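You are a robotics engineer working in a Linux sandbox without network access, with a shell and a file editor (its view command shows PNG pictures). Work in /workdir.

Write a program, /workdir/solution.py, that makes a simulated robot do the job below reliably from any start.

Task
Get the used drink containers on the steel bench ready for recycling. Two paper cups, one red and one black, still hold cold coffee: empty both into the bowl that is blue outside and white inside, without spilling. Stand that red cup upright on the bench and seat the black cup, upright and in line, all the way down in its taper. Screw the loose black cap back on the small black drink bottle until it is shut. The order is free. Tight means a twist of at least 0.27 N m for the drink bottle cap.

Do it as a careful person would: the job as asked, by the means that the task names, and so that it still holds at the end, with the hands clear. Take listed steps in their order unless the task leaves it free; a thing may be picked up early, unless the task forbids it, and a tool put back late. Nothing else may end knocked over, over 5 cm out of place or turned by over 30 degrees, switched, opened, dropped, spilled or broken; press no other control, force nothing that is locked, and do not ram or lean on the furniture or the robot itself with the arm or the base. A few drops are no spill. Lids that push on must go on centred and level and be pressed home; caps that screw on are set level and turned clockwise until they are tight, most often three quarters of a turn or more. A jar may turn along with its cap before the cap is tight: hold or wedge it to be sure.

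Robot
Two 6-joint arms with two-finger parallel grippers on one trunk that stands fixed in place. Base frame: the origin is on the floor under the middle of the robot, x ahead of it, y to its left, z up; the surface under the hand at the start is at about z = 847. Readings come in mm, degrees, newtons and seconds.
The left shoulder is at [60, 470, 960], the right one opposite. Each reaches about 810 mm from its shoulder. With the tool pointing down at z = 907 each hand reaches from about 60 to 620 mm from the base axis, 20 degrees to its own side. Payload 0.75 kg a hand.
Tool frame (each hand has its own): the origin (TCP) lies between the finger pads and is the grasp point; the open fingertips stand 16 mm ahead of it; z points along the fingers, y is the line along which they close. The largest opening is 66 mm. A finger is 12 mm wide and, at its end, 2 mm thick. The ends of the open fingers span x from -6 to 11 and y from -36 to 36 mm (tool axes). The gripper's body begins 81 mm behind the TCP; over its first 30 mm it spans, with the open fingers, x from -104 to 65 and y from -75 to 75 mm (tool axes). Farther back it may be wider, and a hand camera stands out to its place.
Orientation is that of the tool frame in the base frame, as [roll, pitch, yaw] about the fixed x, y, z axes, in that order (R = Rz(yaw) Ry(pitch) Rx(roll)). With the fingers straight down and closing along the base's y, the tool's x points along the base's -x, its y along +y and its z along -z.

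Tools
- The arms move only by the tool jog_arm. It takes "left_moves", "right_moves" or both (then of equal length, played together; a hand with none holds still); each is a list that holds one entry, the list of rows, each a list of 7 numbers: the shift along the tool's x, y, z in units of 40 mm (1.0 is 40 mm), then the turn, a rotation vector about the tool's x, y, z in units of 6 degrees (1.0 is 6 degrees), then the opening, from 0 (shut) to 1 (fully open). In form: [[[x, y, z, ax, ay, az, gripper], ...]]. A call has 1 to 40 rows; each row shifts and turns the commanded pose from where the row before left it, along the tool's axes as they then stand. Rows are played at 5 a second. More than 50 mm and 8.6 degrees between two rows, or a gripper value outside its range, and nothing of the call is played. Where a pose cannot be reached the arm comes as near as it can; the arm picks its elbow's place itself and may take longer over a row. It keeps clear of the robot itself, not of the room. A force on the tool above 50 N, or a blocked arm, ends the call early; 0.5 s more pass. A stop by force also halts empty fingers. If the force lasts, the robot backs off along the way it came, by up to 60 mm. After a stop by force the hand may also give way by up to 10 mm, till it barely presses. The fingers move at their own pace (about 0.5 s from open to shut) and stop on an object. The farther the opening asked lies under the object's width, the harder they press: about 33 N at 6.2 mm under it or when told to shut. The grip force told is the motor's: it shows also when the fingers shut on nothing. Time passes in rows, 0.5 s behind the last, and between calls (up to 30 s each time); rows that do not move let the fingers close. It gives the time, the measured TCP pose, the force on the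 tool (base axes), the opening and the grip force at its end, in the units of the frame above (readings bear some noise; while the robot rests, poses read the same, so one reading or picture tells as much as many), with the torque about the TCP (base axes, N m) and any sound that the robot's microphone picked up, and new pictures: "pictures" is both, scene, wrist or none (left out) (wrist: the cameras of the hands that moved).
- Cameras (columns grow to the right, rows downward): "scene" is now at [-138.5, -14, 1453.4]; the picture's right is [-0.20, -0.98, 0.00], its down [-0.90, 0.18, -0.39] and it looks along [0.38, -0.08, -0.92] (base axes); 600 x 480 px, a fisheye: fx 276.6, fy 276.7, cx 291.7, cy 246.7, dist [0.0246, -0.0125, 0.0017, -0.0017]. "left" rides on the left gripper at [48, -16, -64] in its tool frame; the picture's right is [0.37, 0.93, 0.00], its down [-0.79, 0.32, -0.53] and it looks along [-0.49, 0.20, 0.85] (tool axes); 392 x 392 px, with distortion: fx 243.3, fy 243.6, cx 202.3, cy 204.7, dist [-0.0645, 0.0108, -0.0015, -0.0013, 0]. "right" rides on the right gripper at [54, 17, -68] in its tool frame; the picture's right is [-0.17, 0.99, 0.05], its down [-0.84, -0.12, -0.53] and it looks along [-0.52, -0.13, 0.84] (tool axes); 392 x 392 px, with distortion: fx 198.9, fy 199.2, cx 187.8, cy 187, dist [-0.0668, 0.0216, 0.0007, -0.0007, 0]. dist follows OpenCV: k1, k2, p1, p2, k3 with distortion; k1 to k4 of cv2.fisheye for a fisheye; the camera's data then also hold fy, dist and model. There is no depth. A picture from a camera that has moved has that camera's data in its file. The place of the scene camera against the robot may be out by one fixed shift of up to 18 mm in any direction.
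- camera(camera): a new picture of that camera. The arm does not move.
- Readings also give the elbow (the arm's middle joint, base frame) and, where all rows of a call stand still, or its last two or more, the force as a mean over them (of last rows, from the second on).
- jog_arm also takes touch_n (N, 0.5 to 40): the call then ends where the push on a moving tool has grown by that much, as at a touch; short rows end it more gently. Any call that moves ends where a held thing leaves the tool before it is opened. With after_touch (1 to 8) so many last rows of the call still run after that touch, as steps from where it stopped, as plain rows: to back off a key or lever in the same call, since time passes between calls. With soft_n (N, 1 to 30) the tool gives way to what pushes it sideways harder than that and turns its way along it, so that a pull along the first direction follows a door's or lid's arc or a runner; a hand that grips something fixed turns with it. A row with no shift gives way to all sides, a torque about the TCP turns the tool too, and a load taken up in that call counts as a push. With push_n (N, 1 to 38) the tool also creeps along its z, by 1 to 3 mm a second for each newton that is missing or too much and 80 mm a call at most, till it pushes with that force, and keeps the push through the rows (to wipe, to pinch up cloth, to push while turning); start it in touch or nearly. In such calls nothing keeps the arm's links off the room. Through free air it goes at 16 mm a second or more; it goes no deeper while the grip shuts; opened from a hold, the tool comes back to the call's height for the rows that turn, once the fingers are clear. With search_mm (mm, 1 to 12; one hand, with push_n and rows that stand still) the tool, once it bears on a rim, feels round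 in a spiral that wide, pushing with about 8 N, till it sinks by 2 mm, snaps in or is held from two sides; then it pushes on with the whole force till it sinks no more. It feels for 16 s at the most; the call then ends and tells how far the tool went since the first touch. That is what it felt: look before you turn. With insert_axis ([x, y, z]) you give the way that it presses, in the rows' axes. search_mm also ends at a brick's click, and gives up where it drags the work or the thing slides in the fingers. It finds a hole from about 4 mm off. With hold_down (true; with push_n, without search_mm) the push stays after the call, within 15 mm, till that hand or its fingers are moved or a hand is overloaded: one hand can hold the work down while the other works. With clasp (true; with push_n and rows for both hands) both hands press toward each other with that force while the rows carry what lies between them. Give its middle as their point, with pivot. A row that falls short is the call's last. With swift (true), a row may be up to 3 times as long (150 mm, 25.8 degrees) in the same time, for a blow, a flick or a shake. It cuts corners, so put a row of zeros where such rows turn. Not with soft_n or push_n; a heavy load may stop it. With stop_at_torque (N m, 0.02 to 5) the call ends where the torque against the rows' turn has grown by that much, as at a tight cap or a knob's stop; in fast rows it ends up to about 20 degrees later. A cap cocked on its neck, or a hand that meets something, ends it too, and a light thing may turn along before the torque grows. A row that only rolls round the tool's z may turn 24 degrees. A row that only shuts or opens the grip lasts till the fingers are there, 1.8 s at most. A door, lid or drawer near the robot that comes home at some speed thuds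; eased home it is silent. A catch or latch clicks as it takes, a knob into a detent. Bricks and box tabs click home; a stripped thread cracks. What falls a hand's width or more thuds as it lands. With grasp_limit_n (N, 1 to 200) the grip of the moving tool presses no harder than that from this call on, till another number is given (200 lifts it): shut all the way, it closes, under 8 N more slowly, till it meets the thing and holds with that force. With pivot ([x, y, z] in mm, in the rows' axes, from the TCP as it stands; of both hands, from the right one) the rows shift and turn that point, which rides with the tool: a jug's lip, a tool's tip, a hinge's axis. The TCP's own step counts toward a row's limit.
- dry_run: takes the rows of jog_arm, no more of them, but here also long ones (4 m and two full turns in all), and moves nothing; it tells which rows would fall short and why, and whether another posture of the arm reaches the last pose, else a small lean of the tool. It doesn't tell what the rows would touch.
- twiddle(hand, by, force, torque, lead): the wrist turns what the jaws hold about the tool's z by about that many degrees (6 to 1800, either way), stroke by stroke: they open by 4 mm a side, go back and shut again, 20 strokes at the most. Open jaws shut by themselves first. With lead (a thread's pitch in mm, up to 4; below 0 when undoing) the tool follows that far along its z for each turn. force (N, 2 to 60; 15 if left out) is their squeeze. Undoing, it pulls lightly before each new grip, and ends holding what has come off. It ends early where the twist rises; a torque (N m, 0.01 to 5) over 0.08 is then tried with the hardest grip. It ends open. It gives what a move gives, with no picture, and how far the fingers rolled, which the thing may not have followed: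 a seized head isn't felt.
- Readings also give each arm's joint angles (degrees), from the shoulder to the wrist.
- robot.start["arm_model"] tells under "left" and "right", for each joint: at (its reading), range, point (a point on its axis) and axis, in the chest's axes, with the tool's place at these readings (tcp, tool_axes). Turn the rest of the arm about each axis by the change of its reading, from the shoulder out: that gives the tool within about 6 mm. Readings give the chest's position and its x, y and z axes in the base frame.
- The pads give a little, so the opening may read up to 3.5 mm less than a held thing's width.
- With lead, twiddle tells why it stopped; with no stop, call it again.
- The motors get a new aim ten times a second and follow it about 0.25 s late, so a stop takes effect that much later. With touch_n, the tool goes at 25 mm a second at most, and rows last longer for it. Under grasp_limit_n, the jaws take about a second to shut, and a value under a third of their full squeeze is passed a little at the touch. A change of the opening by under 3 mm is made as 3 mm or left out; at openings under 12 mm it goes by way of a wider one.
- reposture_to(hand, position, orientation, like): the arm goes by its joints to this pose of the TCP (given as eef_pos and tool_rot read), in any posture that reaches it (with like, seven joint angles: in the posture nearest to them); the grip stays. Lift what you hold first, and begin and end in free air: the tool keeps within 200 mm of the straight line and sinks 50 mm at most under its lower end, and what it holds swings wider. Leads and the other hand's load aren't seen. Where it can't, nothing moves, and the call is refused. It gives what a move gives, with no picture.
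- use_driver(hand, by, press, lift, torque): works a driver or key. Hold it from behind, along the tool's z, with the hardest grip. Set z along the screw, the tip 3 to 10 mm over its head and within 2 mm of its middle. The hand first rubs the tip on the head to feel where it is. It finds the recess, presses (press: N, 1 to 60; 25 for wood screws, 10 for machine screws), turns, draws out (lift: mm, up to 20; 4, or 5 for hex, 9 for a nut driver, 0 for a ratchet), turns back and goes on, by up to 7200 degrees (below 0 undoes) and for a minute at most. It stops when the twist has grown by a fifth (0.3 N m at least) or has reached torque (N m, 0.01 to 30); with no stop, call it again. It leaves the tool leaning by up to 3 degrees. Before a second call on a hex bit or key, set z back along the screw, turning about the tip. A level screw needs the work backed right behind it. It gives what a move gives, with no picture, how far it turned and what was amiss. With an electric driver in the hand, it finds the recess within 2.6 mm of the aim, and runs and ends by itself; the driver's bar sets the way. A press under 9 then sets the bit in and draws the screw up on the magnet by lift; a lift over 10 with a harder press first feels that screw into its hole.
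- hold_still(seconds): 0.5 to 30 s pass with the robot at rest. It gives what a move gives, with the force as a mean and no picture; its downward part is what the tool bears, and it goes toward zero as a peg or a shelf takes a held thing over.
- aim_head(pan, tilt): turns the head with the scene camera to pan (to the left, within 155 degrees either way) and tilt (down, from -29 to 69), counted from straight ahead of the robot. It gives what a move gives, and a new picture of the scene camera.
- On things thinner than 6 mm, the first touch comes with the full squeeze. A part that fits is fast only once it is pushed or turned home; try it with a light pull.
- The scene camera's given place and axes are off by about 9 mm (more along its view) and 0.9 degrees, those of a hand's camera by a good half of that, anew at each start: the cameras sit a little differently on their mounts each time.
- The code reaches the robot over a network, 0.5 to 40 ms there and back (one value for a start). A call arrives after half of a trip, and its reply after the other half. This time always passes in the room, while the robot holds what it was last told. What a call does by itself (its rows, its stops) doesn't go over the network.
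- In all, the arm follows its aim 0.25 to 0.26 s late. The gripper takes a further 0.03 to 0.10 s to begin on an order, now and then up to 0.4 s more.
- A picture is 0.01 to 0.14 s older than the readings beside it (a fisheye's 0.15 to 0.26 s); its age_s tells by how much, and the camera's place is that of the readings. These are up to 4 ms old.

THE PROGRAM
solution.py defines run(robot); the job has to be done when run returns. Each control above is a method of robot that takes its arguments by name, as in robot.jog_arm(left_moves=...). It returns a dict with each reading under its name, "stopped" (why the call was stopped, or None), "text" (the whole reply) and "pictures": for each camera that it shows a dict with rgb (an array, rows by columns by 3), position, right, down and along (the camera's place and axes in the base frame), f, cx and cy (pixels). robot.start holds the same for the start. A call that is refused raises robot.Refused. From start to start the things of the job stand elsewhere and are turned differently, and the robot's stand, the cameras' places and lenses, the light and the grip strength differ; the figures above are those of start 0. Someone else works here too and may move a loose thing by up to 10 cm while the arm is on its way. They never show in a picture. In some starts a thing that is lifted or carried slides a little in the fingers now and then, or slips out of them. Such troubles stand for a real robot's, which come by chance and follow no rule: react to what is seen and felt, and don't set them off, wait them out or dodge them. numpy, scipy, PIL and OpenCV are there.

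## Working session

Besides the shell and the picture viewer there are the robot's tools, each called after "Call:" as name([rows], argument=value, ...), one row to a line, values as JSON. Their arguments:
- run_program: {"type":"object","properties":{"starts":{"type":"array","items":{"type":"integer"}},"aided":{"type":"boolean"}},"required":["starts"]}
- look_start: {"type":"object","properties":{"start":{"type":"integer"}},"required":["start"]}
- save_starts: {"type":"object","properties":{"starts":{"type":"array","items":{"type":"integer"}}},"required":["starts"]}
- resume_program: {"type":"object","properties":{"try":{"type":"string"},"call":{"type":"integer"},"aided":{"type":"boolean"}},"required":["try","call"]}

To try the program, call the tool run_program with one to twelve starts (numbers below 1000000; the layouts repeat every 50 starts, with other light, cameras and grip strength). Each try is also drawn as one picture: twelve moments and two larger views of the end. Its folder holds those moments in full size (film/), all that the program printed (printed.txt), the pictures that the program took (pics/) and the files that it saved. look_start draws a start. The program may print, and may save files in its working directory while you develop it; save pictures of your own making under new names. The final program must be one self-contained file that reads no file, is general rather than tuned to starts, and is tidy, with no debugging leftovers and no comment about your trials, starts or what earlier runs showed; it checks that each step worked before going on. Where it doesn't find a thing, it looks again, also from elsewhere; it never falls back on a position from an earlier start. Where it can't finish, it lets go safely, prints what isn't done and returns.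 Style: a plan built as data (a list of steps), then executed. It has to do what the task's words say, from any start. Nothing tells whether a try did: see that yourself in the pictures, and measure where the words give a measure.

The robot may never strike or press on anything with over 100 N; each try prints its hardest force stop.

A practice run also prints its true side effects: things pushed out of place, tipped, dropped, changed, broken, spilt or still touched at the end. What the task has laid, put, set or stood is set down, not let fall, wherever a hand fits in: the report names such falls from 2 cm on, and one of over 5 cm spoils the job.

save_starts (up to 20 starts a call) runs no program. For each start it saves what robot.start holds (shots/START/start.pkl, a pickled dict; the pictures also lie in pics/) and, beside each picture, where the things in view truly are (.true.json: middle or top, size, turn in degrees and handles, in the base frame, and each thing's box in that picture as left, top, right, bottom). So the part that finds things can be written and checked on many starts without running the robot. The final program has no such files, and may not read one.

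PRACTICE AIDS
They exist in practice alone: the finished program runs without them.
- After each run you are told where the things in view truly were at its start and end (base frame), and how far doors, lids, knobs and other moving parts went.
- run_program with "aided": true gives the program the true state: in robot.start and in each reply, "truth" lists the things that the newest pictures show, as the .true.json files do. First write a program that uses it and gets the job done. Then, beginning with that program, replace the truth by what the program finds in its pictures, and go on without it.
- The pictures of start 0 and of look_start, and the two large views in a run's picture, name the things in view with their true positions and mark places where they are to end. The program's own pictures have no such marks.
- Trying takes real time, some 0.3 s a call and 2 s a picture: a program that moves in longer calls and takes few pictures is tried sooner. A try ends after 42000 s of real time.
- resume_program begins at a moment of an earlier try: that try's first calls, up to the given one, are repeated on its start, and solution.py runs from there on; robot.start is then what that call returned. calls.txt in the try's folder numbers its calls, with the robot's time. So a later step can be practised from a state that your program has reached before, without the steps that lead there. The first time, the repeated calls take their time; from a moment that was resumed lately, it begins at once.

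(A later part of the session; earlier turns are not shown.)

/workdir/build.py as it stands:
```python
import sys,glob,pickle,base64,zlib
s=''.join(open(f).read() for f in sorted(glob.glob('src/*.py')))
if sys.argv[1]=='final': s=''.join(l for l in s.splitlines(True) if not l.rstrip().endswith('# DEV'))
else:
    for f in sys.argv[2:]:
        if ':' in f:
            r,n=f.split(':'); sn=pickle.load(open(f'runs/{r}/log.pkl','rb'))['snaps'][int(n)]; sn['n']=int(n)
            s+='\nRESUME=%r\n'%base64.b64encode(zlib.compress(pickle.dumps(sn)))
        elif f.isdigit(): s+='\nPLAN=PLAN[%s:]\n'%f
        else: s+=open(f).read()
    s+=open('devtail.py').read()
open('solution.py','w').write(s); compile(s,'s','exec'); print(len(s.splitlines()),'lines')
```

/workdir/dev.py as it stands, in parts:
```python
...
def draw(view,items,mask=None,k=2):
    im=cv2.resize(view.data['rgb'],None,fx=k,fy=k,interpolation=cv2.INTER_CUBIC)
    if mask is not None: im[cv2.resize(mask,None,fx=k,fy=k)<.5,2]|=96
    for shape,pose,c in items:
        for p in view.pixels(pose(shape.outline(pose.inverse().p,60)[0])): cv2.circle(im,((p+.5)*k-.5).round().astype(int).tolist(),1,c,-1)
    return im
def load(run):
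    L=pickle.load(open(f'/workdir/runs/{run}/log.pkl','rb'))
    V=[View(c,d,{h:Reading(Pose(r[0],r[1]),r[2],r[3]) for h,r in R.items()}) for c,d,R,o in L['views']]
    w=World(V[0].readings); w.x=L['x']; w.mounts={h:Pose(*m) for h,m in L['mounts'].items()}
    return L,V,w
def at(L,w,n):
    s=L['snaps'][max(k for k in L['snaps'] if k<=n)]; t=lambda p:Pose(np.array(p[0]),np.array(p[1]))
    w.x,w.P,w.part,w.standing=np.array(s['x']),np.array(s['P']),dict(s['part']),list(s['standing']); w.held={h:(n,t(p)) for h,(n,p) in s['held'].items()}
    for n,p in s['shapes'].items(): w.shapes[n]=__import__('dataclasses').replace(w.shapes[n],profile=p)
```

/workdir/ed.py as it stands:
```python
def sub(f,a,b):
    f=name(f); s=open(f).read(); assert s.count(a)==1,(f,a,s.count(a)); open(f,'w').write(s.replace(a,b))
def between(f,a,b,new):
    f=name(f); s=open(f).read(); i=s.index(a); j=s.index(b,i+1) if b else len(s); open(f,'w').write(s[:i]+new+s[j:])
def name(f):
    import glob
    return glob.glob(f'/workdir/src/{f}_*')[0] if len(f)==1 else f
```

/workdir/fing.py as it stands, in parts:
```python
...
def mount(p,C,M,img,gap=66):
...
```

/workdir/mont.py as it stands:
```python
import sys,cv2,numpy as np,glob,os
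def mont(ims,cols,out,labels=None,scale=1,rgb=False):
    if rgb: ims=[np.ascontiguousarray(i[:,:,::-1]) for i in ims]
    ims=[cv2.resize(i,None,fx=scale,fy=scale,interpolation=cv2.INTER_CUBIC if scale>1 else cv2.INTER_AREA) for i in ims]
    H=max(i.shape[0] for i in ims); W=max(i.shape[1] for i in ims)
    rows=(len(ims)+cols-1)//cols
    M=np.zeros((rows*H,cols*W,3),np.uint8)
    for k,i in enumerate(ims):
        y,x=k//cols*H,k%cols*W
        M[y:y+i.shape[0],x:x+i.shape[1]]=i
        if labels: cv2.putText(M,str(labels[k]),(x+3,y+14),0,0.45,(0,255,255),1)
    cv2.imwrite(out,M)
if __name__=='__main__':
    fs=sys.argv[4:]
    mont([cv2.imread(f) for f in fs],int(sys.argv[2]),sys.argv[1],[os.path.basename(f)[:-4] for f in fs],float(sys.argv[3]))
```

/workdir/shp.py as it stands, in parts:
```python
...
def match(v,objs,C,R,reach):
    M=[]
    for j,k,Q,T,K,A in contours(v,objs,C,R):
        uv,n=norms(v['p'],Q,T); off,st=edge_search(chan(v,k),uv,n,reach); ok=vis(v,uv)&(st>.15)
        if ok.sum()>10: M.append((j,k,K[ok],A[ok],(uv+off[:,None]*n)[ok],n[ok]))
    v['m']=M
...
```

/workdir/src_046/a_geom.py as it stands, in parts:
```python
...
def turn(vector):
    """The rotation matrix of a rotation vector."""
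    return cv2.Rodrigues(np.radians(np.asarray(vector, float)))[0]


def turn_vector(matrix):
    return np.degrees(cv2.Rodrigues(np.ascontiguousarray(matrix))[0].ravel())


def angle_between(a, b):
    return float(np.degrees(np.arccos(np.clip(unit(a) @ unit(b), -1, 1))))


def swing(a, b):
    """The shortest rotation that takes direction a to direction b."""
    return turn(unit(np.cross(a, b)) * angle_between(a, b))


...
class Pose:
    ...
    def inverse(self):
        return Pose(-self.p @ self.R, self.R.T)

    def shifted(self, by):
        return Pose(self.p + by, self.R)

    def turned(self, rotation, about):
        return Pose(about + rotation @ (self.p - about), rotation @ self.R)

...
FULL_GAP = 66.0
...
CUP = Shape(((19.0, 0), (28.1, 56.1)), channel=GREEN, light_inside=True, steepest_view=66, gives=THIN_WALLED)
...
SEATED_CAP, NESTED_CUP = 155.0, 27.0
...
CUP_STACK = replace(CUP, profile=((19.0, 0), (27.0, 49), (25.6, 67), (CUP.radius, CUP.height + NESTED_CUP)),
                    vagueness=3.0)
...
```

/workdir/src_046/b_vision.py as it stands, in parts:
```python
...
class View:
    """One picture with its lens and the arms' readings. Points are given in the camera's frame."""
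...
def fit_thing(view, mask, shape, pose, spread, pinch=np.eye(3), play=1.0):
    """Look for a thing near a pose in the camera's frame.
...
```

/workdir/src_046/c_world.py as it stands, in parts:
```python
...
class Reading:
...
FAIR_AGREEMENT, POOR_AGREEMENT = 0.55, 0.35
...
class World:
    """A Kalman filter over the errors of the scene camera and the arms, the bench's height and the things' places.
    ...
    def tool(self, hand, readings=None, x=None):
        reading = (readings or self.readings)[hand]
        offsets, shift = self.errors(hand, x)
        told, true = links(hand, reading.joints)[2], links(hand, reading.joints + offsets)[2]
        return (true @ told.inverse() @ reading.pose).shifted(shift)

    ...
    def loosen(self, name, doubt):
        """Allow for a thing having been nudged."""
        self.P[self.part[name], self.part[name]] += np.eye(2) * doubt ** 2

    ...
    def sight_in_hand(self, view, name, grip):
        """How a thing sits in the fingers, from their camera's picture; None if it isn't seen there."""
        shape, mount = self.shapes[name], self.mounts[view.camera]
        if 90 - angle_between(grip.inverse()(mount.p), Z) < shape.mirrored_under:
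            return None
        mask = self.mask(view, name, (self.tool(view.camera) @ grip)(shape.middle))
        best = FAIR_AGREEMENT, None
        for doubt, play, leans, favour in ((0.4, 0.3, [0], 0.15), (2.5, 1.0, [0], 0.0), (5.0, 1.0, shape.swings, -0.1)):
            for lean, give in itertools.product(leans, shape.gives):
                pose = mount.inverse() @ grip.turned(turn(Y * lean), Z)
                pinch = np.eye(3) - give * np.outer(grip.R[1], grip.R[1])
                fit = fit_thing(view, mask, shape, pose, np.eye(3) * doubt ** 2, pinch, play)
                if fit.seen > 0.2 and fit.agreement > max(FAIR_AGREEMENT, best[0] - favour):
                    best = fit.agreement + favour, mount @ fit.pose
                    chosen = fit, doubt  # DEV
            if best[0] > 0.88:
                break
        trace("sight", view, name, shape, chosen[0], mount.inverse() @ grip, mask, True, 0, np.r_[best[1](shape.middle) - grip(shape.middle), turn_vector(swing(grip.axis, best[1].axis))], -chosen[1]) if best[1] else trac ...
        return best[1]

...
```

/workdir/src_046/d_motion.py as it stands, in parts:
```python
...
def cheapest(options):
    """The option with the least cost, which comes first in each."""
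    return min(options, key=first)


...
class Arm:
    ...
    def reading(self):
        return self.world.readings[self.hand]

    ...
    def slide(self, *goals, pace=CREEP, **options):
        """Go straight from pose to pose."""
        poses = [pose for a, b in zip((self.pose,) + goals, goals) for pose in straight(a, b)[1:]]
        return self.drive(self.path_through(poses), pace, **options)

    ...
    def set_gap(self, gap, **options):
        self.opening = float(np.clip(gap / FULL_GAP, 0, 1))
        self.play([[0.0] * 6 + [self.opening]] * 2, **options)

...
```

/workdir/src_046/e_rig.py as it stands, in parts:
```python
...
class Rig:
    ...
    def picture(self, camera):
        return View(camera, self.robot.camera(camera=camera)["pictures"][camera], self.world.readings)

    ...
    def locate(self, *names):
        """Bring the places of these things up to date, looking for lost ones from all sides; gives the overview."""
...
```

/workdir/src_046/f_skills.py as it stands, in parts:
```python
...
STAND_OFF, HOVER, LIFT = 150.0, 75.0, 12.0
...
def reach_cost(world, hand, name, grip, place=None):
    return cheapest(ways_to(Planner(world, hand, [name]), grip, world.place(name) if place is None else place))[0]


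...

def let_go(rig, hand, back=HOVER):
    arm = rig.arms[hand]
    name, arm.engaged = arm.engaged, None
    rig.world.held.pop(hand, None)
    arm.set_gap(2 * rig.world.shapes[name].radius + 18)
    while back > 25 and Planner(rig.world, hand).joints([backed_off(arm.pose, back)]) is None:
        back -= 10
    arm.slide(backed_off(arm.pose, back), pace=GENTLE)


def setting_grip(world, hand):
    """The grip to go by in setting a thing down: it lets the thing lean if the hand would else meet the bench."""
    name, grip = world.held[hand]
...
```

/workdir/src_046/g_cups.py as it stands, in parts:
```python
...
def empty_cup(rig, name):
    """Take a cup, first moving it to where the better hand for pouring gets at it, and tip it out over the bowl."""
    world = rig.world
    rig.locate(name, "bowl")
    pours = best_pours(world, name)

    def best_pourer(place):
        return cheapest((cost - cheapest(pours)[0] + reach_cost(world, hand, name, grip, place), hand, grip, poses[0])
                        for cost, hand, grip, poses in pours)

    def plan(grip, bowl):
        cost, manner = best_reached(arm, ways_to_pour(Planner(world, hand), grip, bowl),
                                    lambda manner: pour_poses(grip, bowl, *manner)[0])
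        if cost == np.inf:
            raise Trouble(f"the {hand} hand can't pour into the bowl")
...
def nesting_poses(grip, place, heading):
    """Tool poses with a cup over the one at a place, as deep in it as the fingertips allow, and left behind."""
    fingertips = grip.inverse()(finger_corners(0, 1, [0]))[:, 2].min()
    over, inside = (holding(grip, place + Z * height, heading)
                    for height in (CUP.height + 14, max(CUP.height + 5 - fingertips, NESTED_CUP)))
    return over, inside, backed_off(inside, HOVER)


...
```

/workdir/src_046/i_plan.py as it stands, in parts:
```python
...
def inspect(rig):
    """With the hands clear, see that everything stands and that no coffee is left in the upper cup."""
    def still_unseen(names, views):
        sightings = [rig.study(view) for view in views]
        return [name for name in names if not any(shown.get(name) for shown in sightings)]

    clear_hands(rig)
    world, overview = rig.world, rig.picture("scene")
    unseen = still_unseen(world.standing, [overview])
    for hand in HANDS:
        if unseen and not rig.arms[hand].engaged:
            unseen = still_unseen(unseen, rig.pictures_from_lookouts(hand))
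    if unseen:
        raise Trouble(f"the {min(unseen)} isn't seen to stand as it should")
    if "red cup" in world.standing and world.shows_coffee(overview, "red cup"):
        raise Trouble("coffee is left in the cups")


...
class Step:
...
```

View /workdir/tmp/a.png

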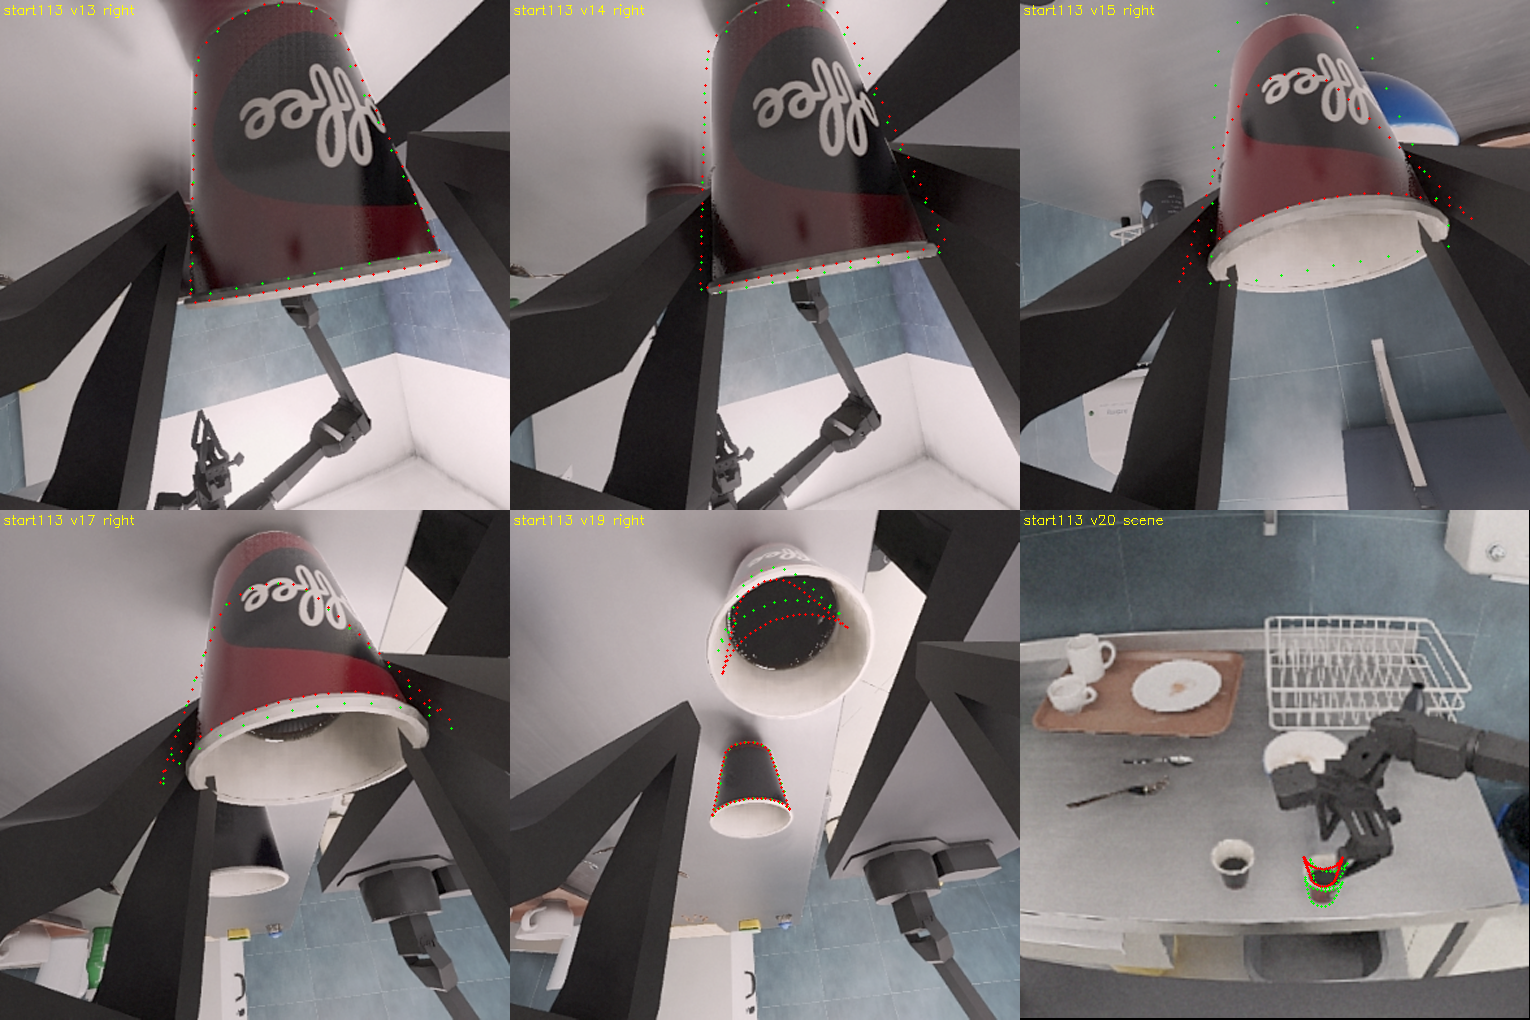

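```bash
cd /workdir && cat src/b_vision.py | sed -n 1,224p; grep -n -B2 -A32 "class Shape" src/a_geom.py; grep -n -A14 "^CUP = " src/a_geom.py; cat dev.py
```

```text
# ---------------------------------------------------------------- pictures

class View:
    """One picture with its lens and the arms' readings. Points are given in the camera's frame."""

    def __init__(self, camera, data, readings):
        self.camera, self.data, self.readings = camera, data, readings
        self.planes = [np.ascontiguousarray(data["rgb"][:, :, c], np.float32) for c in range(3)]
        self.size = np.array(self.planes[0].shape[::-1])
        u, _, vt = np.linalg.svd(np.column_stack([data["right"], data["down"], data["along"]]))
        self.told = Pose(np.array(data["position"], float), u @ vt)

    def pixels(self, points):
        d = self.data
        k = d["dist"]
        off_axis = np.hypot(points[..., 0], points[..., 1]) + 1e-9
        way = points[..., :2] / off_axis[..., None]
        angle = np.arctan2(off_axis, points[..., 2])
        if d["model"] == "fisheye":
            xy = way * (angle * np.polyval([k[3], k[2], k[1], k[0], 1], np.minimum(angle, 1.5) ** 2))[..., None]
        else:
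            xy = way * np.tan(np.minimum(angle, 1.35))[..., None]
            x, y = xy[..., 0], xy[..., 1]
            rr = np.minimum(x * x + y * y, 3.0)
            xy = xy * np.polyval([k[4], k[1], k[0], 1], rr)[..., None] + np.stack(
                [2 * k[2] * x * y + k[3] * (rr + 2 * x * x), k[2] * (rr + 2 * y * y) + 2 * k[3] * x * y], -1)
        return xy * [d["f"], d["fy"]] + [d["cx"], d["cy"]]

    def normals(self, points, tangents):
        along = unit(self.pixels(points + 0.1 * tangents) - self.pixels(points))
        return np.stack([-along[:, 1], along[:, 0]], -1)

    def scale(self, point):
        """Pixels to the mm at a point."""
        return self.data["f"] / np.linalg.norm(point)

    def plain(self):
        """1 where the picture has no edges."""
        shade = np.log(cv2.GaussianBlur(sum(self.planes) / 3, (0, 0), 1.0) + 10)
        return (cv2.morphologyEx(shade, cv2.MORPH_GRADIENT, np.ones((3, 3))) < 0.085).astype(np.float32)

    def wirework(self, mask):
        """1 on the largest patch that is dense with thin bright lines."""
        ridges = cv2.morphologyEx(np.log(np.min(self.planes, axis=0) + 40), cv2.MORPH_TOPHAT, np.ones((5, 5)))
        dense = cv2.blur(mask * (np.minimum(ridges, 0.2) - 0.063), (15, 15)) > 1e-4
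        disc = cv2.getStructuringElement(cv2.MORPH_ELLIPSE, (13, 13))
        dense = cv2.morphologyEx(np.uint8(dense), cv2.MORPH_OPEN, disc)
        patches, _ = cv2.findContours(dense, cv2.RETR_EXTERNAL, cv2.CHAIN_APPROX_SIMPLE)
        largest = [cv2.convexHull(patch) for patch in sorted(patches, key=cv2.contourArea)[-1:]]
        return cv2.fillPoly(np.zeros_like(mask), largest, 1)

    def open_mask(self, solids=(), balls=()):
        """1 where the picture isn't covered by one of these convex solids and balls."""
        mask = np.zeros(self.size[::-1], np.uint8)
        mask[3:-3, 3:-3] = 1
        for centre, radius in balls:
            if angle_between(centre, Z) < 70:
                cv2.circle(mask, self.pixels(centre).astype(int).tolist(), int(radius * self.scale(centre)), 0, -1)
        for corners in solids:
            ahead = corners[corners[:, 2] > 3]
            if len(ahead) > 2:
                hull = cv2.convexHull(np.round(self.pixels(ahead)).astype(np.int32))
                cv2.fillConvexPoly(mask, hull, 0)
                cv2.polylines(mask, [hull], True, 0, 1 if self.camera == "scene" else 6)
        return mask.astype(np.float32)


def sample(plane, pixels):
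    where = pixels.reshape(-1, pixels.shape[-2], 2).astype(np.float32)
    return cv2.remap(plane, where, None, cv2.INTER_LINEAR, borderMode=cv2.BORDER_REPLICATE).reshape(pixels.shape[:-1])


def contrast(plane, pixels, normals, apart):
    """From -1 to 1: how much lighter it is outside an outline than inside."""
    outside, inside = (sample(plane, pixels + s * apart * normals) + 10 for s in (1, -1))
    return np.clip(np.log(outside / inside) / 0.45, -1, 1)


def find_edges(plane, pixels, normals, reach):
    """The dark-to-light edge within reach along each normal, and whether there is one."""
    steps = np.arange(-reach - 1, reach + 1.01, 0.5)
    lines = pixels[:, None] + steps[None, :, None] * normals[:, None]
    beside = (normals[:, ::-1] * [1, -1])[:, None]
    shade = sum(sample(plane, lines + k * beside) for k in (-1, 0, 1)) / 3
    rise = shade[:, 2:] - shade[:, :-2]
    strength = (2 * rise / (shade[:, 2:] + shade[:, :-2] + 30))[:, 1:-1]
    peak = (rise[:, 1:-1] >= rise[:, 2:]) & (rise[:, 1:-1] > rise[:, :-2]) & (strength > 0.09)
    merit = peak * np.minimum(strength, 0.3) * np.exp(-0.5 * (steps[2:-2] / reach) ** 2)
    best, rows = merit.argmax(1), np.arange(len(pixels))
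    a, b, c = (rise[rows, best + k] for k in range(3))
    offset = steps[best + 2] + np.clip(0.25 * (a - c) / np.minimum(a - 2 * b + c, -1e-6), -0.5, 0.5)
    return pixels + offset[:, None] * normals, peak.any(1)


def best_shift(view, plane, mask, points, tangents, shifts, apart):
    """Among shifts of an outline, the one that the picture bears out best, and its score."""
    pixels = view.pixels(points + shifts[:, None])
    seen = sample(mask, pixels) > 0.5
    total = (contrast(plane, pixels, view.normals(points, tangents), apart) * seen).sum(1)
    scores = total / np.maximum(seen.sum(1), 0.6 * len(points))
    return shifts[scores.argmax()], scores.max()


@dataclass
class Fit:
    """A pose in the camera's frame, the covariance of its pivot and turn, and how well the edges agree."""
    pose: Pose
    covariance: np.ndarray
    agreement: float
    seen: float


def fit_outline(view, plane, mask, outline, pose, pivot, prior, reaches):
    """Draw an outline onto the edges. prior is the covariance of the pivot's shift and of the turn about it."""
    stiffness = np.zeros((7, 7))
    stiffness[:6, :6], stiffness[6, 6] = np.linalg.inv(prior), 0.25 ** -2
    start, state = pose, np.zeros(7)
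    for reach in reaches:
        own, tangents = outline(pose.inverse().p)
        pixels, normals = view.pixels(pose(own)), view.normals(pose(own), tangents @ pose.R.T)
        edges, found = find_edges(plane, pixels, normals, reach)
        seen = sample(mask, pixels) > 0.5
        usable = found & seen & (sample(mask, edges) > 0.5)
        noise = np.hypot(0.6, 0.5 * view.scale(pose(pivot)))
        for _ in range(3):
            points = pose(own)
            pixels = view.pixels(points)
            miss = ((pixels - edges) * normals).sum(1) + state[6]
            slope = np.column_stack([((view.pixels(points + 0.05 * e) - pixels) * normals).sum(1) / 0.05
                                     for e in np.eye(3)])
            J = np.column_stack([slope, np.radians(np.cross(points - pose(pivot), slope)), np.ones(len(own))])
            weight = usable / (1 + (3 * miss / reach) ** 2) / noise ** 2
            H = J.T @ (J * weight[:, None]) + stiffness
            state -= np.linalg.solve(H, J.T @ (weight * miss) + stiffness @ state)
            pose = start.turned(turn(state[3:6]), start(pivot)).shifted(state[:3])
    agreeing = usable & (np.abs(miss) < 1.6 * noise)
    return Fit(pose, np.linalg.inv(H)[:6, :6], agreeing.sum() / max(seen.sum(), 1), seen.mean())


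def fit_mount(view, plane, told_mount, gap):
    """Where the tool lies in its camera's frame, from the fingers' outline."""
    points, tangents = finger_edges(gap)
    tool, mask = told_mount.inverse(), view.open_mask()
    steps = np.arange(-15, 15.1, 1.25)
    shift, _ = best_shift(view, plane, mask, tool(points), tangents @ tool.R.T, grid(steps, steps, steps), 2.5)
    return fit_outline(view, plane, mask, lambda eye: (points, tangents), tool.shifted(shift), Z * FINGERTIP,
                       np.diag([4.0] * 3 + [0.3] * 3) ** 2, (6, 4, 3, 2))


def fit_thing(view, mask, shape, pose, spread, pinch=np.eye(3), play=1.0):
    """Look for a thing near a pose in the camera's frame.

    spread is the covariance of its place, pinch deforms it, and play scales how freely the fit may shift and lean.
    """
    def outline(eye, count=80):
        return [v @ pinch for v in shape.outline(np.linalg.solve(pinch, eye), count)]

    middle = pose(shape.middle)
    scale, plane = view.scale(middle), view.planes[shape.channel]
    across = np.linalg.svd(middle[None])[2][1:]
    extent = np.minimum(3 * np.sqrt(np.diag(across @ spread @ across.T)) + 2, 70)
    step = max(1.5 / scale, extent.max() / 16)
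    points, tangents = outline(pose.inverse().p, 48)
    shifts = grid(*(np.arange(-(e // step), e // step + 1) * step for e in extent)) @ across
    shift, _ = best_shift(view, plane, mask, pose(points), tangents @ pose.R.T, shifts, max(1.5, step * scale))
    prior = np.diag([3.0 * play] * 3 + [5.0 * play] * 3) ** 2
    prior[:3, :3] += 4 * spread
    widest = max(2.5, 3 * scale)
    return fit_outline(view, plane, mask, outline, pose.shifted(shift), shape.middle, prior,
                       np.geomspace(widest, max(2.0, scale), 4))


def colours(view, mask, points):
    pixels = view.pixels(points)
    return np.column_stack([sample(plane, pixels) for plane in view.planes])[sample(mask, pixels) > 0.5] + 5


def colours_within(view, mask, border):
    area = cv2.fillPoly(np.zeros(mask.shape, np.uint8), [np.round(view.pixels(border)).astype(np.int32)], 1)
    return view.data["rgb"][cv2.erode(area, None) * mask > 0] + 5.0


def looks(view, mask, shape, pose):
    """Whether the colours suit a thing of this shape, and how red its outside is.

    From low down a thing is seen against the room, which may be darker than it, so that any colours will do.
    """
    eye = pose.inverse().p
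    border, _ = shape.outline(eye, 40)
    far = shape.surface(shape.height - 4, np.arctan2(-eye[1], -eye[0]) + np.linspace(-0.7, 0.7, 9)) * [0.93, 0.93, 1]
    far, halo = (colours(view, mask, pose(p)) for p in (far, border + unit(border - shape.middle) * 12))
    outside = colours_within(view, mask, pose(border))
    if min(len(outside), len(halo)) < 5:
        return False, 0.0
    ground = np.percentile(halo, 70, axis=0)
    outside, far = outside / ground, far / ground
    dark = np.median(outside[:, shape.channel]) < 0.62
    from_above = shape.light_inside and len(far) and eye[2] - shape.height > 0.3 * np.linalg.norm(eye)
    lined = not from_above or np.median(far) > 0.6
    blue = np.median(np.log(outside[:, BLUE] / outside[:, RED]))
    red = np.median(np.log(outside[:, RED] / outside[:, GREEN]))
    trace("looks", np.median(outside[:, shape.channel]), np.median(far) if from_above else 9, blue, red)  # DEV
    return eye[2] < 1.4 * shape.height or dark and lined and (blue > 0.28) == (shape.channel == RED), float(red)


def search_bench(view, mask, shape, camera, centre, reach):
    """Places round a centre where the picture shows such an outline, the likeliest first."""
    to_camera, hits = camera.inverse(), []
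    for tile in centre + grid(*(np.arange(-r, r + 1, 48) for r in reach), [0]):
        pose = to_camera @ upright(tile)
        eye = pose.inverse().p
        if angle_between(pose(shape.middle), Z) > 65 or 90 - angle_between(eye, Z) > shape.steepest_view:
            continue
        step = 3 if shape.radius < 20 else 4
        offsets = np.arange(-24, 24, step)
        points, tangents = shape.outline(eye, 36)
        shift, score = best_shift(view, view.planes[shape.channel], mask, pose(points), tangents @ pose.R.T,
                                  grid(offsets, offsets, [0]) @ pose.R.T, max(1.5, 0.9 * step * view.scale(pose.p)))
        if score > 0.4:
            hits.append((score, camera(pose.p + shift)))
    return [place for _, place in sorted(hits, key=lambda hit: -hit[0])]

184-
185-@dataclass
186:class Shape:
187-    """A solid of revolution that stands on its origin. Its outside is dark in one colour channel."""
188-    profile: tuple
189-    channel: int
190-    light_inside: bool
191-    steepest_view: float
192-    mirrored_under: float = -90.0
193-    vagueness: float = 1.0
194-    gives: tuple = (0.0,)
195-    swings: tuple = (-24, -12, 12, 24)
196-
197-    def __post_init__(self):
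198-        self.radii, self.heights = np.array(self.profile, float).T
199-        self.radius, self.height = self.radii.max(), self.heights[-1]
200-        self.middle = Z * self.height / 2
201-
202-    def radius_at(self, height):
203-        return np.interp(height, self.heights, self.radii)
204-
205-    def surface(self, height, radians):
206-        height, radians = np.broadcast_arrays(height, radians)
207-        r = self.radius_at(height)
208-        return np.stack([r * np.cos(radians), r * np.sin(radians), height], -1)
209-
210-    def discs(self):
211-        """Slices (0, 0, height, radius) from foot to top."""
212-        heights = np.linspace(0, self.height, int(self.height / 8) + 2)
213-        return np.column_stack([0 * heights, 0 * heights, heights, self.radius_at(heights)])
214-
215-    def rings(self, around=12):
216-        return self.surface(*grid(self.heights, np.arange(around) * 2 * np.pi / around).T)
217-
218-    def outline(self, eye, count):
240:CUP = Shape(((19.0, 0), (28.1, 56.1)), channel=GREEN, light_inside=True, steepest_view=66, gives=THIN_WALLED)
241-BOWL = Shape(((29, 0), (47, 16), (62, 35), (70.8, 52), (73.5, 67.6)),
242-             channel=RED, light_inside=True, steepest_view=54, vagueness=3.0)
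243-BOTTLE = Shape(((20.5, 0), (23.5, 5), (23.4, 50), (21.9, 100), (22.6, 117), (18.3, 135), (11.3, 150), (10.9, 162)),
244-               channel=GREEN, light_inside=False, steepest_view=84, gives=THIN_WALLED, swings=(0,))
245-CAP = Shape(((14.8, 0), (15.0, 11.5)), channel=GREEN, light_inside=False, steepest_view=90, mirrored_under=24)
246-MOUTH = replace(CAP, profile=((11.25, 0), (11.25, 0.5)))
247-SEATED_CAP, NESTED_CUP = 155.0, 27.0
248-CAPPED_BOTTLE = replace(BOTTLE, profile=BOTTLE.profile[:-1] + ((14.8, 153.5), (15.0, 165)))
249-CUP_STACK = replace(CUP, profile=((19.0, 0), (27.0, 49), (25.6, 67), (CUP.radius, CUP.height + NESTED_CUP)),
250-                    vagueness=3.0)
251-SHAPES = {"bowl": BOWL, "bottle": BOTTLE, "red cup": CUP, "black cup": CUP, "cap": CAP}
252-
import os; os.environ['OMP_NUM_THREADS']='1'; os.environ['OPENBLAS_NUM_THREADS']='1'
import re,glob,pickle,sys,time,geo
from mont import mont
exec(''.join(open(f).read() for f in sorted(glob.glob('/workdir/src/*.py'))))
np.set_printoptions(precision=1,suppress=True,linewidth=200,floatmode='fixed')
EV=[]
def trace(*a): EV.append(a)
def true_places(T):
    o={}
    for t in T:
        n={'used paper cup':'black cup' if 'red cup' in o else 'red cup','used bowl':'bowl','empty drink bottle':'bottle','drink bottle cap':'cap'}.get(t['name'])
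        if n: o[n]=np.array(t['centre'],float)-Z*SHAPES[n].height/2
    return o
def draw(view,items,mask=None,k=2):
    im=cv2.resize(view.data['rgb'],None,fx=k,fy=k,interpolation=cv2.INTER_CUBIC)
    if mask is not None: im[cv2.resize(mask,None,fx=k,fy=k)<.5,2]|=96
    for shape,pose,c in items:
        for p in view.pixels(pose(shape.outline(pose.inverse().p,60)[0])): cv2.circle(im,((p+.5)*k-.5).round().astype(int).tolist(),1,c,-1)
    return im
def load(run):
    L=pickle.load(open(f'/workdir/runs/{run}/log.pkl','rb'))
    V=[View(c,d,{h:Reading(Pose(r[0],r[1]),r[2],r[3]) for h,r in R.items()}) for c,d,R,o in L['views']]
    w=World(V[0].readings); w.x=L['x']; w.mounts={h:Pose(*m) for h,m in L['mounts'].items()}
    return L,V,w
def at(L,w,n):
    s=L['snaps'][max(k for k in L['snaps'] if k<=n)]; t=lambda p:Pose(np.array(p[0]),np.array(p[1]))
    w.x,w.P,w.part,w.standing=np.array(s['x']),np.array(s['P']),dict(s['part']),list(s['standing']); w.held={h:(n,t(p)) for h,(n,p) in s['held'].items()}
    for n,p in s['shapes'].items(): w.shapes[n]=__import__('dataclasses').replace(w.shapes[n],profile=p)
```

```bash
cd /workdir && sed -n 218,239p src/a_geom.py; grep -H -E "chi -[0-9]|UNSEEN" runs/03[0134]_*/out.txt runs/04[356]_*/out.txt | python3 -c "
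import sys,re,numpy as np,collections
n=collections.Counter()
for l in sys.stdin:
    r=l.split('/')[1]
    if 'UNSEEN' in l: n['unseen '+l.split('hand')[1].strip()]+=1; continue
    m=re.search(r'sight (v\d+) (\w+) (.*) ag ([\d.]+) seen ([\d.]+) chi (\S+) \[(.*)\]',l)
    v=np.array(m[7].split(),float); n[m[3]]+=1
    if 'cup' in m[3] and (np.linalg.norm(v[:3])>6 or np.linalg.norm(v[3:])>6): print(r,m[1],m[2],m[3],m[4],m[6],v)
print(n)"
```

```text
    def outline(self, eye, count):
        """Points and tangents round the part of the dark outside that is seen from eye."""
        slopes = np.diff(self.radii) / np.diff(self.heights)
        seen = (self.radii[:-1] + slopes * (eye[2] - self.heights[:-1])) / (np.hypot(*eye[:2]) + 1e-9)
        below, above = (0 if self.light_inside else np.pi * face for face in (eye[2] < 0, eye[2] > self.height))
        corners = np.repeat(np.r_[below, np.arccos(np.clip(seen, -1, 1)), above], 2)[1:-1]
        fine = np.linspace(0, len(corners) - 1, 8 * len(corners) - 7)
        spread, height = (np.interp(fine, np.arange(len(corners)), v) for v in (corners, np.repeat(self.heights, 2)))
        facing = np.arctan2(eye[1], eye[0])
        rays = unit(self.surface(height, facing + spread) - eye)
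        run = np.r_[0, np.cumsum(np.linalg.norm(np.diff(rays, axis=0), axis=1))]

        def at(parts):
            where = np.abs(parts) * run[-1]
            return self.surface(np.interp(where, run, height), facing + np.sign(parts) * np.interp(where, run, spread))

        parts = (np.arange(count) + 0.5) * 2 / count - 1
        return at(parts), unit(at(parts + 0.2 / count) - at(parts - 0.2 / count))


RED, GREEN, BLUE = range(3)
THIN_WALLED = (0.0, 0.04, 0.08, 0.11, 0.14)
030_start25 v30 left black cup 0.96 -2 [-3.3 -0.1 -5.4 -0.3 -1.   0.2]
030_start39 v14 left red cup 0.88 -5 [-1.2  0.1  2.9  0.3 -6.4 -0.3]
030_start39 v30 left black cup 1.00 -2 [ -4.   -0.2 -12.9  -0.5  -1.6   0.3]
030_start58 v18 left red cup 1.00 -5 [ 5.5 -3.  -3.6  0.6  1.8 -0.6]
033_start82 v20 right red cup 0.94 -2 [-4.7 -1.  -6.  -0.1  0.3  0.1]
034_start109 v37 left black cup 0.57 -2 [-1.8 -1.1 -4.2 -2.6 -5.9  2.9]
043_start114 v41 left black cup 0.70 -5 [-13.9  -1.8  -4.4   0.6 -25.3  -0.5]
043_start114 v43 left black cup 1.00 -5 [ 7.4  3.1 10.5  2.  19.3 -0.4]
043_start128 v35 left black cup 1.00 -5 [ -6.8  -1.  -10.4   0.4   2.8  -0.4]
043_start129 v20 left red cup 0.88 -5 [-7.1  0.1 -9.6 -1.   2.5  1.1]
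043_start85 v45 left black cup 0.96 -5 [-3.2 -0.6 -8.2  0.4  2.8 -0.4]
045_start124 v34 left black cup 0.79 -2 [-6.3  0.7 -7.2 -0.4 -0.6  0.3]
045_start126 v36 left black cup 0.96 -2 [-3.9 -0.2 -5.9  0.2 -0.8 -0.2]
046_start113 v15 right red cup 0.71 -5 [ -7.1  -2.2  -7.2   2.1 -29.8  -1.8]
046_start121 v34 left black cup 0.98 -2 [-6.8 -1.2 -6.6  0.8 -5.1 -0.9]
Counter({'black cup': 622, 'red cup': 431, 'bottle': 299, 'cap': 224, 'unseen bottle': 5, 'unseen black cup': 2, 'unseen cap': 1})
```

```bash
cd /workdir && cat > t_inhand.py <<'EOF'
from dev import *
import itertools
def cases(run):
    n=0; out=[]; v=None
    for l in open(f'runs/{run}/out.txt'):
        m=re.match(r'\s+c(\d+) picture v(\d+) (\w+)',l)
        if m: n,v=int(m[1]),int(m[2])
        m=re.search(r'sight v(\d+) (\w+) (.*) ag ([\d.]+) seen ([\d.]+) chi -',l)
        if m: out.append((n,int(m[1]),m[3],float(m[4])))
        if 'UNSEEN' in l: out.append((n,v,l.split('hand')[1].strip(),0))
    return out
if __name__=='__main__':
    S=[]
    for r in sorted(glob.glob('runs/03[0134]_*')+glob.glob('runs/04[356]_*')):
        run=r[5:]; C=[c for c in cases(run) if 'cup' in c[2]]
        try: L,V,w=load(run)
        except Exception as e: print(run,e); continue
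        for i,(n,v,name,ag) in enumerate(C):
            if ag<0.8 or i%6==0:
                at(L,w,n); w.readings=V[v].readings
                if V[v].camera in w.held:
                    S.append((run,v,ag,V[v].camera,V[v].data,{h:(x.pose.p,x.pose.R,x.joints,x.gap) for h,x in V[v].readings.items()},dict(mounts=L['mounts'],x=L['x'],snaps={0:L['snaps'][max(k for k in L['snaps'] if k<=n)]})))
    pickle.dump(S,open('tmp/inhand.pkl','wb')); print(len(S),sum(s[2]<.8 for s in S))
EOF
time python3 t_inhand.py
cat > t_inhand2.py <<'EOF'
from dev import *
def get(s):
    run,v,ag,c,d,R,L=s
    view=View(c,d,{h:Reading(Pose(r[0],r[1]),r[2],r[3]) for h,r in R.items()})
    w=World(view.readings); w.mounts={h:Pose(*m) for h,m in L['mounts'].items()}; at(L,w,0)
    return view,w
S=pickle.load(open('tmp/inhand.pkl','rb'))
if __name__=='__main__':
  ims=[];lab=[]
  for s in S:
    if (s[0],s[1]) in (('046_start113',15),('043_start114',41)):
        view,w=get(s); name,grip=w.held[view.camera]; shape=w.shapes[name]; mount=w.mounts[view.camera]
        mask=w.mask(view,name,(w.tool(view.camera)@grip)(shape.middle)); R=[]
        for dz in (-7,0,7,14):
          for lean in (-24,-12,0,12,24):
            b=[]
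            for give in shape.gives:
                pose=mount.inverse()@grip.turned(turn(Y*lean),Z).shifted(Z*dz)
                f=fit_thing(view,mask,shape,pose,np.eye(3)*25,np.eye(3)-give*np.outer(grip.R[1],grip.R[1]),1.0); b.append((f.agreement,give,f))
            a,give,f=max(b,key=lambda t:t[0]); g=mount@f.pose
            R.append((a,dz,lean,give,f,np.r_[g(shape.middle)-grip(shape.middle),turn_vector(swing(grip.axis,g.axis))]))
        R.sort(key=lambda t:-t[0])
        for r in R[:7]: print(s[0],'%.2f'%r[0],r[1:4],r[5])
        for r in R[:3]: ims.append(draw(view,[(shape,r[4].pose,(255,255,0))],mask,k=1)); lab.append('%.2f'%r[0])
  mont(ims,3,'tmp/a.png',lab,rgb=True)
EOF
python3 t_inhand2.py
```

```text
278 97
043_start114 0.77 (-7, 12, 0.04) [ 3.9 -2.4 -9.7 -2.6  8.0  2.4]
043_start114 0.70 (0, -24, 0.04) [-13.9  -1.8  -4.4   0.6 -25.3  -0.5]
043_start114 0.70 (0, 24, 0.14) [12.5 -2.1 -4.1 -2.5 14.8  2.3]
043_start114 0.68 (0, 12, 0.14) [ 6.7 -4.1  1.2 -2.0 13.0  1.8]
043_start114 0.68 (-7, -24, 0.11) [-12.1  -3.4  -9.7   0.3 -27.8  -0.1]
043_start114 0.66 (7, -24, 0.0) [-15.1  -0.9  -0.9   1.0 -23.6  -0.8]
043_start114 0.66 (7, 24, 0.04) [ 9.0 -1.0 -0.6 -1.9 13.7  1.7]
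046_start113 0.73 (7, -12, 0.14) [ -0.6   0.0   4.9   0.2 -12.6  -0.0]
046_start113 0.73 (-7, -24, 0.11) [ -4.0   0.1  -8.6   0.2 -26.9   0.1]
046_start113 0.71 (0, -24, 0.11) [ -7.1  -2.2  -7.2   2.1 -29.8  -1.8]
046_start113 0.71 (7, -24, 0.14) [-10.1  -1.0   3.3   0.9 -26.2  -0.5]
046_start113 0.70 (14, 0, 0.08) [-1.5 -0.0 11.7  0.0 -8.6  0.1]
046_start113 0.69 (0, -12, 0.14) [ -0.5  -0.0   4.3   0.2 -13.0   0.0]
046_start113 0.67 (14, -12, 0.0) [ -7.0   0.3   5.4  -0.1 -20.5   0.4]
real	0m27.139s
user	0m14.036s
sys	0m3.209s
```

View /workdir/tmp/a.png

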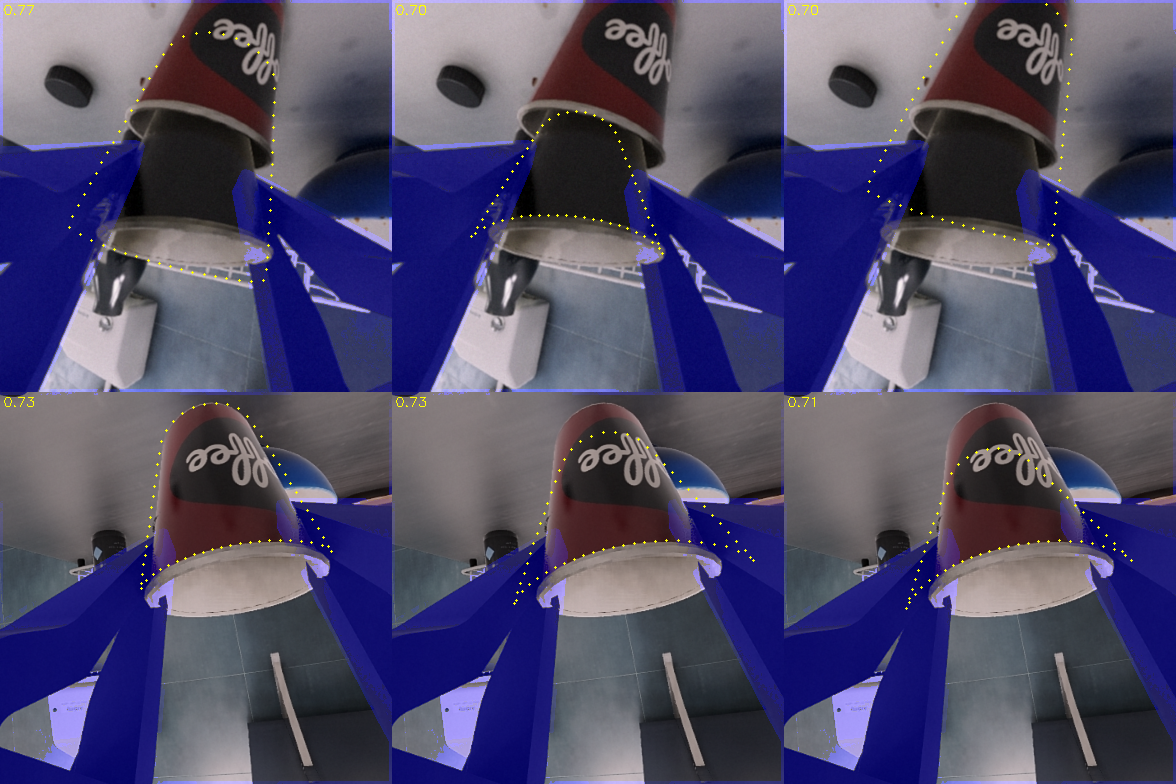

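```bash
cd /workdir && cat > t_inhand3.py <<'EOF'
from t_inhand2 import *
from multiprocessing import Pool
def one(s):
    view,w=get(s); name,grip=w.held[view.camera]; shape=w.shapes[name]; EV.clear(); t=time.process_time()
    g=w.sight_in_hand(view,name,grip)
    return None if g is None else np.r_[g(shape.middle)-grip(shape.middle),turn_vector(swing(grip.axis,g.axis)),EV[-1][4].agreement,EV[-1][4].seen,time.process_time()-t]
with Pool(4) as p: R=p.map(one,S)
pickle.dump(R,open(f'tmp/inhand_{sys.argv[1]}.pkl','wb'))
O=pickle.load(open('tmp/inhand_old.pkl','rb'))
np.set_printoptions(precision=1)
print('unseen',sum(r is None for r in O),sum(r is None for r in R),'mean ag',np.mean([r[6] for r in O if r is not None]),np.mean([r[6] for r in R if r is not None]),'max t',max(r[8] for r in R if r is not None))
for s,o,r in zip(S,O,R):
    if (o is None)!=(r is None) or o is not None and np.abs(o-r)[:6].max()>3.5: print(s[0],s[1],*[None if x is None else f'{x[:6]} {x[6]:.2f} {x[7]:.2f}' for x in (o,r)])
EOF
python3 t_inhand3.py old
cat > /tmp/e.py <<'EOF'
import sys; sys.path.insert(0,'/workdir')
from ed import *
sub('c','''        mask = self.mask(view, name, (self.tool(view.camera) @ grip)(shape.middle))
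        best = FAIR_AGREEMENT, None
        for doubt, play, leans, favour in ((0.4, 0.3, [0], 0.15), (2.5, 1.0, [0], 0.0), (5.0, 1.0, shape.swings, -0.1)):
''','''        mask = self.mask(view, name, (self.tool(view.camera) @ grip)(-Z * 25))
        best = 0.0, None
        for doubt, play, leans, favour in ((0.4, 0.3, [0], 0.15), (2.5, 1, [0], 0), (5.0, 1, shape.swings, -0.06)):
''')
sub('c','''                if fit.seen > 0.2 and fit.agreement > max(FAIR_AGREEMENT, best[0] - favour):
                    best = fit.agreement + favour, mount @ fit.pose
''','''                merit = fit.agreement + favour - angle_between(grip.axis, (mount @ fit.pose).axis) / 200
                if fit.seen > 0.2 and fit.agreement > FAIR_AGREEMENT and merit > best[0]:
                    best = merit, mount @ fit.pose
''')
sub('f','''def let_go(rig, hand, back=HOVER):
    arm = rig.arms[hand]
    name, arm.engaged = arm.engaged, None
    rig.world.held.pop(hand, None)
    arm.set_gap(2 * rig.world.shapes[name].radius + 18)
''','''def let_go(rig, hand, back=HOVER):
    """Open the fingers, a little higher up if their tips are caught, and back away."""
    arm = rig.arms[hand]
    wide, arm.engaged = min(2 * rig.world.shapes[arm.engaged].radius + 18, FULL_GAP), None
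    rig.world.held.pop(hand, None)
    arm.set_gap(wide)
    for _ in range(3):
        if arm.reading.gap < wide - 6:
            arm.set_gap(arm.reading.gap - 3)
            arm.slide(arm.pose.shifted(Z * 6))
            arm.set_gap(wide)
''')
sub('g','max(CUP.height + 5 - fingertips, NESTED_CUP)','max(CUP.height + 8 - fingertips, NESTED_CUP)')
EOF
python3 /tmp/e.py && python3 t_inhand3.py new
```

```text
unseen 2 2 mean ag 0.8591607346422272 0.8591607346422272 max t 0.36475049200000065
unseen 2 0 mean ag 0.8591607346422272 0.962339513928559 max t 0.350987226
030_start37 33 [ 1.2 -3.3 -0.8  0.4  0.5 -0.4] 0.64 0.66 [ 0.5  2.3 -0.3 -0.0  0.3  0.0] 0.95 0.26
031_start64 37 None [-2.1  1.4 -1.5 -0.0  0.1  0.0] 0.94 0.21
031_start71 34 [ 1.8 -3.0 -0.9  0.0  0.8 -0.0] 0.60 0.66 [-2.4  0.8 -1.0  0.1 -0.3 -0.1] 0.95 0.25
034_start105 43 None [-0.2 -0.0 -0.2  0.1 -0.6 -0.1] 0.95 0.28
034_start109 37 [-1.8 -1.1 -4.2 -2.6 -5.9  2.9] 0.57 0.57 [-2.3  0.7 -1.9 -0.8 -0.2  0.9] 0.85 0.25
034_start35 32 [-0.0 -0.7 -2.4  0.2  0.9 -0.2] 0.76 0.64 [ 4.4 -0.9 -5.8  1.5  4.1 -1.6] 0.96 0.65
034_start80 37 [ 1.2 -3.5 -0.5 -0.5  0.7  0.5] 0.65 0.65 [ 0.1  1.3 -0.1  0.2 -0.1 -0.2] 1.00 0.26
043_start114 41 [-13.9  -1.8  -4.4   0.6 -25.3  -0.5] 0.70 0.50 [ 1.7  1.7  0.3  1.6 -1.5 -1.5] 0.92 0.33
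043_start114 43 [ 7.4  3.1 10.5  2.0 19.3 -0.4] 1.00 0.62 [ 9.6  1.0  0.7 -0.3 12.6  0.2] 1.00 0.59
043_start120 43 [ 2.4 -3.8 -1.1 -0.1  1.2  0.1] 0.58 0.65 [-0.1 -0.1  0.1  0.2  0.0 -0.2] 1.00 0.25
043_start129 37 [ 0.3 -3.1 -1.9  0.4  1.3 -0.4] 0.69 0.64 [-1.7  2.6 -0.9  0.1 -0.1 -0.1] 1.00 0.25
045_start121 37 [-4.3  0.5 -0.6 -0.2 -0.8  0.2] 0.65 0.57 [ 0.5 -0.2 -0.5 -0.0 -0.5  0.0] 0.95 0.28
045_start137 37 [ 1.2 -3.8 -0.5 -0.3  0.5  0.3] 0.63 0.68 [-0.3 -0.1  0.2  0.1 -0.2 -0.1] 1.00 0.28
046_start107 37 [ 1.6 -2.7 -1.1 -0.0  0.6  0.0] 0.64 0.66 [-2.3 -1.2 -0.7 -0.1 -0.0  0.1] 1.00 0.24
046_start113 15 [ -7.1  -2.2  -7.2   2.1 -29.8  -1.8] 0.71 0.53 [ -0.5  -0.0   4.3   0.2 -13.0   0.0] 0.69 0.65
046_start132 37 [ 0.9 -0.3 -0.6  0.0  0.6 -0.0] 0.62 0.70 [-2.7  0.6 -1.4 -0.1  0.2  0.1] 1.00 0.26
```

```bash
cd /workdir && cat > /tmp/e.py <<'EOF'
import sys; sys.path.insert(0,'/workdir')
from ed import *
sub('g','''    world = rig.world
    _, hand, grip = cheapest((reach_cost(world, hand, "red cup", grip)
''','''    world = rig.world
    if "red cup" not in world.standing:
        rig.locate("red cup")
    _, hand, grip = cheapest((reach_cost(world, hand, "red cup", grip)
''')
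sub('i','''    world, overview = rig.world, rig.picture("scene")
''','''    world = rig.world
    overview = rig.locate(*(name for name in ("bowl", "bottle", "red cup") if name not in world.standing))
''')
EOF
python3 /tmp/e.py
cat > exp_nest.py <<'EOF'

def _drop(rig):
    rig.world.shapes["red cup"] = CUP_STACK; rig.world.loosen("red cup", 3.0); let_go(rig, "left")
PLAN = [Step("drop", _drop, after=()), Step("press", press_cup_home, after=()), Step("check", inspect, after=())]
EOF
python3 build.py dev exp_nest.py 046_start111:114; sed -n 112,118p runs/046_start111/calls.txt | cut -c1-100
```

```text
2019 lines
112 226.0 s jog_arm
113 226.7 s jog_arm
114 229.0 s jog_arm
115 229.0 s camera
116 235.4 s jog_arm
117 237.6 s jog_arm
118 238.5 s jog_arm
```

Call:
resume_program(try="046_start111", call=114, aided=true)

```text
start 111: the program ran to its end; ended at 274 s after 29 calls; force stops 0; side effects: none; picture: runs/047_start111/film.png
truly, at the start (base frame, mm): used paper cup middle [515.0, 90.0, 882.0], turned 68.0 degrees; used bowl middle [535.0, 267.0, 887.0], turned 169.0 degrees; steel bench top top [617.0, 669.0, 853.0], turned -85.0 degrees; used paper cup middle [369.0, 197.0, 882.0], turned 166.0 degrees; empty drink bottle middle [542.0, -8.0, 934.0], turned 54.0 degrees; drink bottle cap middle [434.0, 49.0, 859.0], turned -137.0 degrees
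truly, at the end (base frame, mm): used paper cup middle [515.0, 88.0, 882.0], turned 69.0 degrees; used bowl middle [535.0, 267.0, 887.0], turned 169.0 degrees; steel bench top top [617.0, 669.0, 853.0], turned -85.0 degrees; used paper cup middle [515.0, 88.0, 910.0], turned 145.0 degrees; empty drink bottle middle [542.0, -8.0, 934.0], turned 54.0 degrees; used fork middle [523.0, 469.0, 864.0], turned -83.0 degrees; used teaspoon middle [615.0, 498.0, 860.0], turned -80.0 degrees
truly, parts that move: steel bench drawer slides from 0 (shut) to 605 (open) mm: 0 at the start, 0 to 0 on the way, 0 at the end
All steps are done.
```

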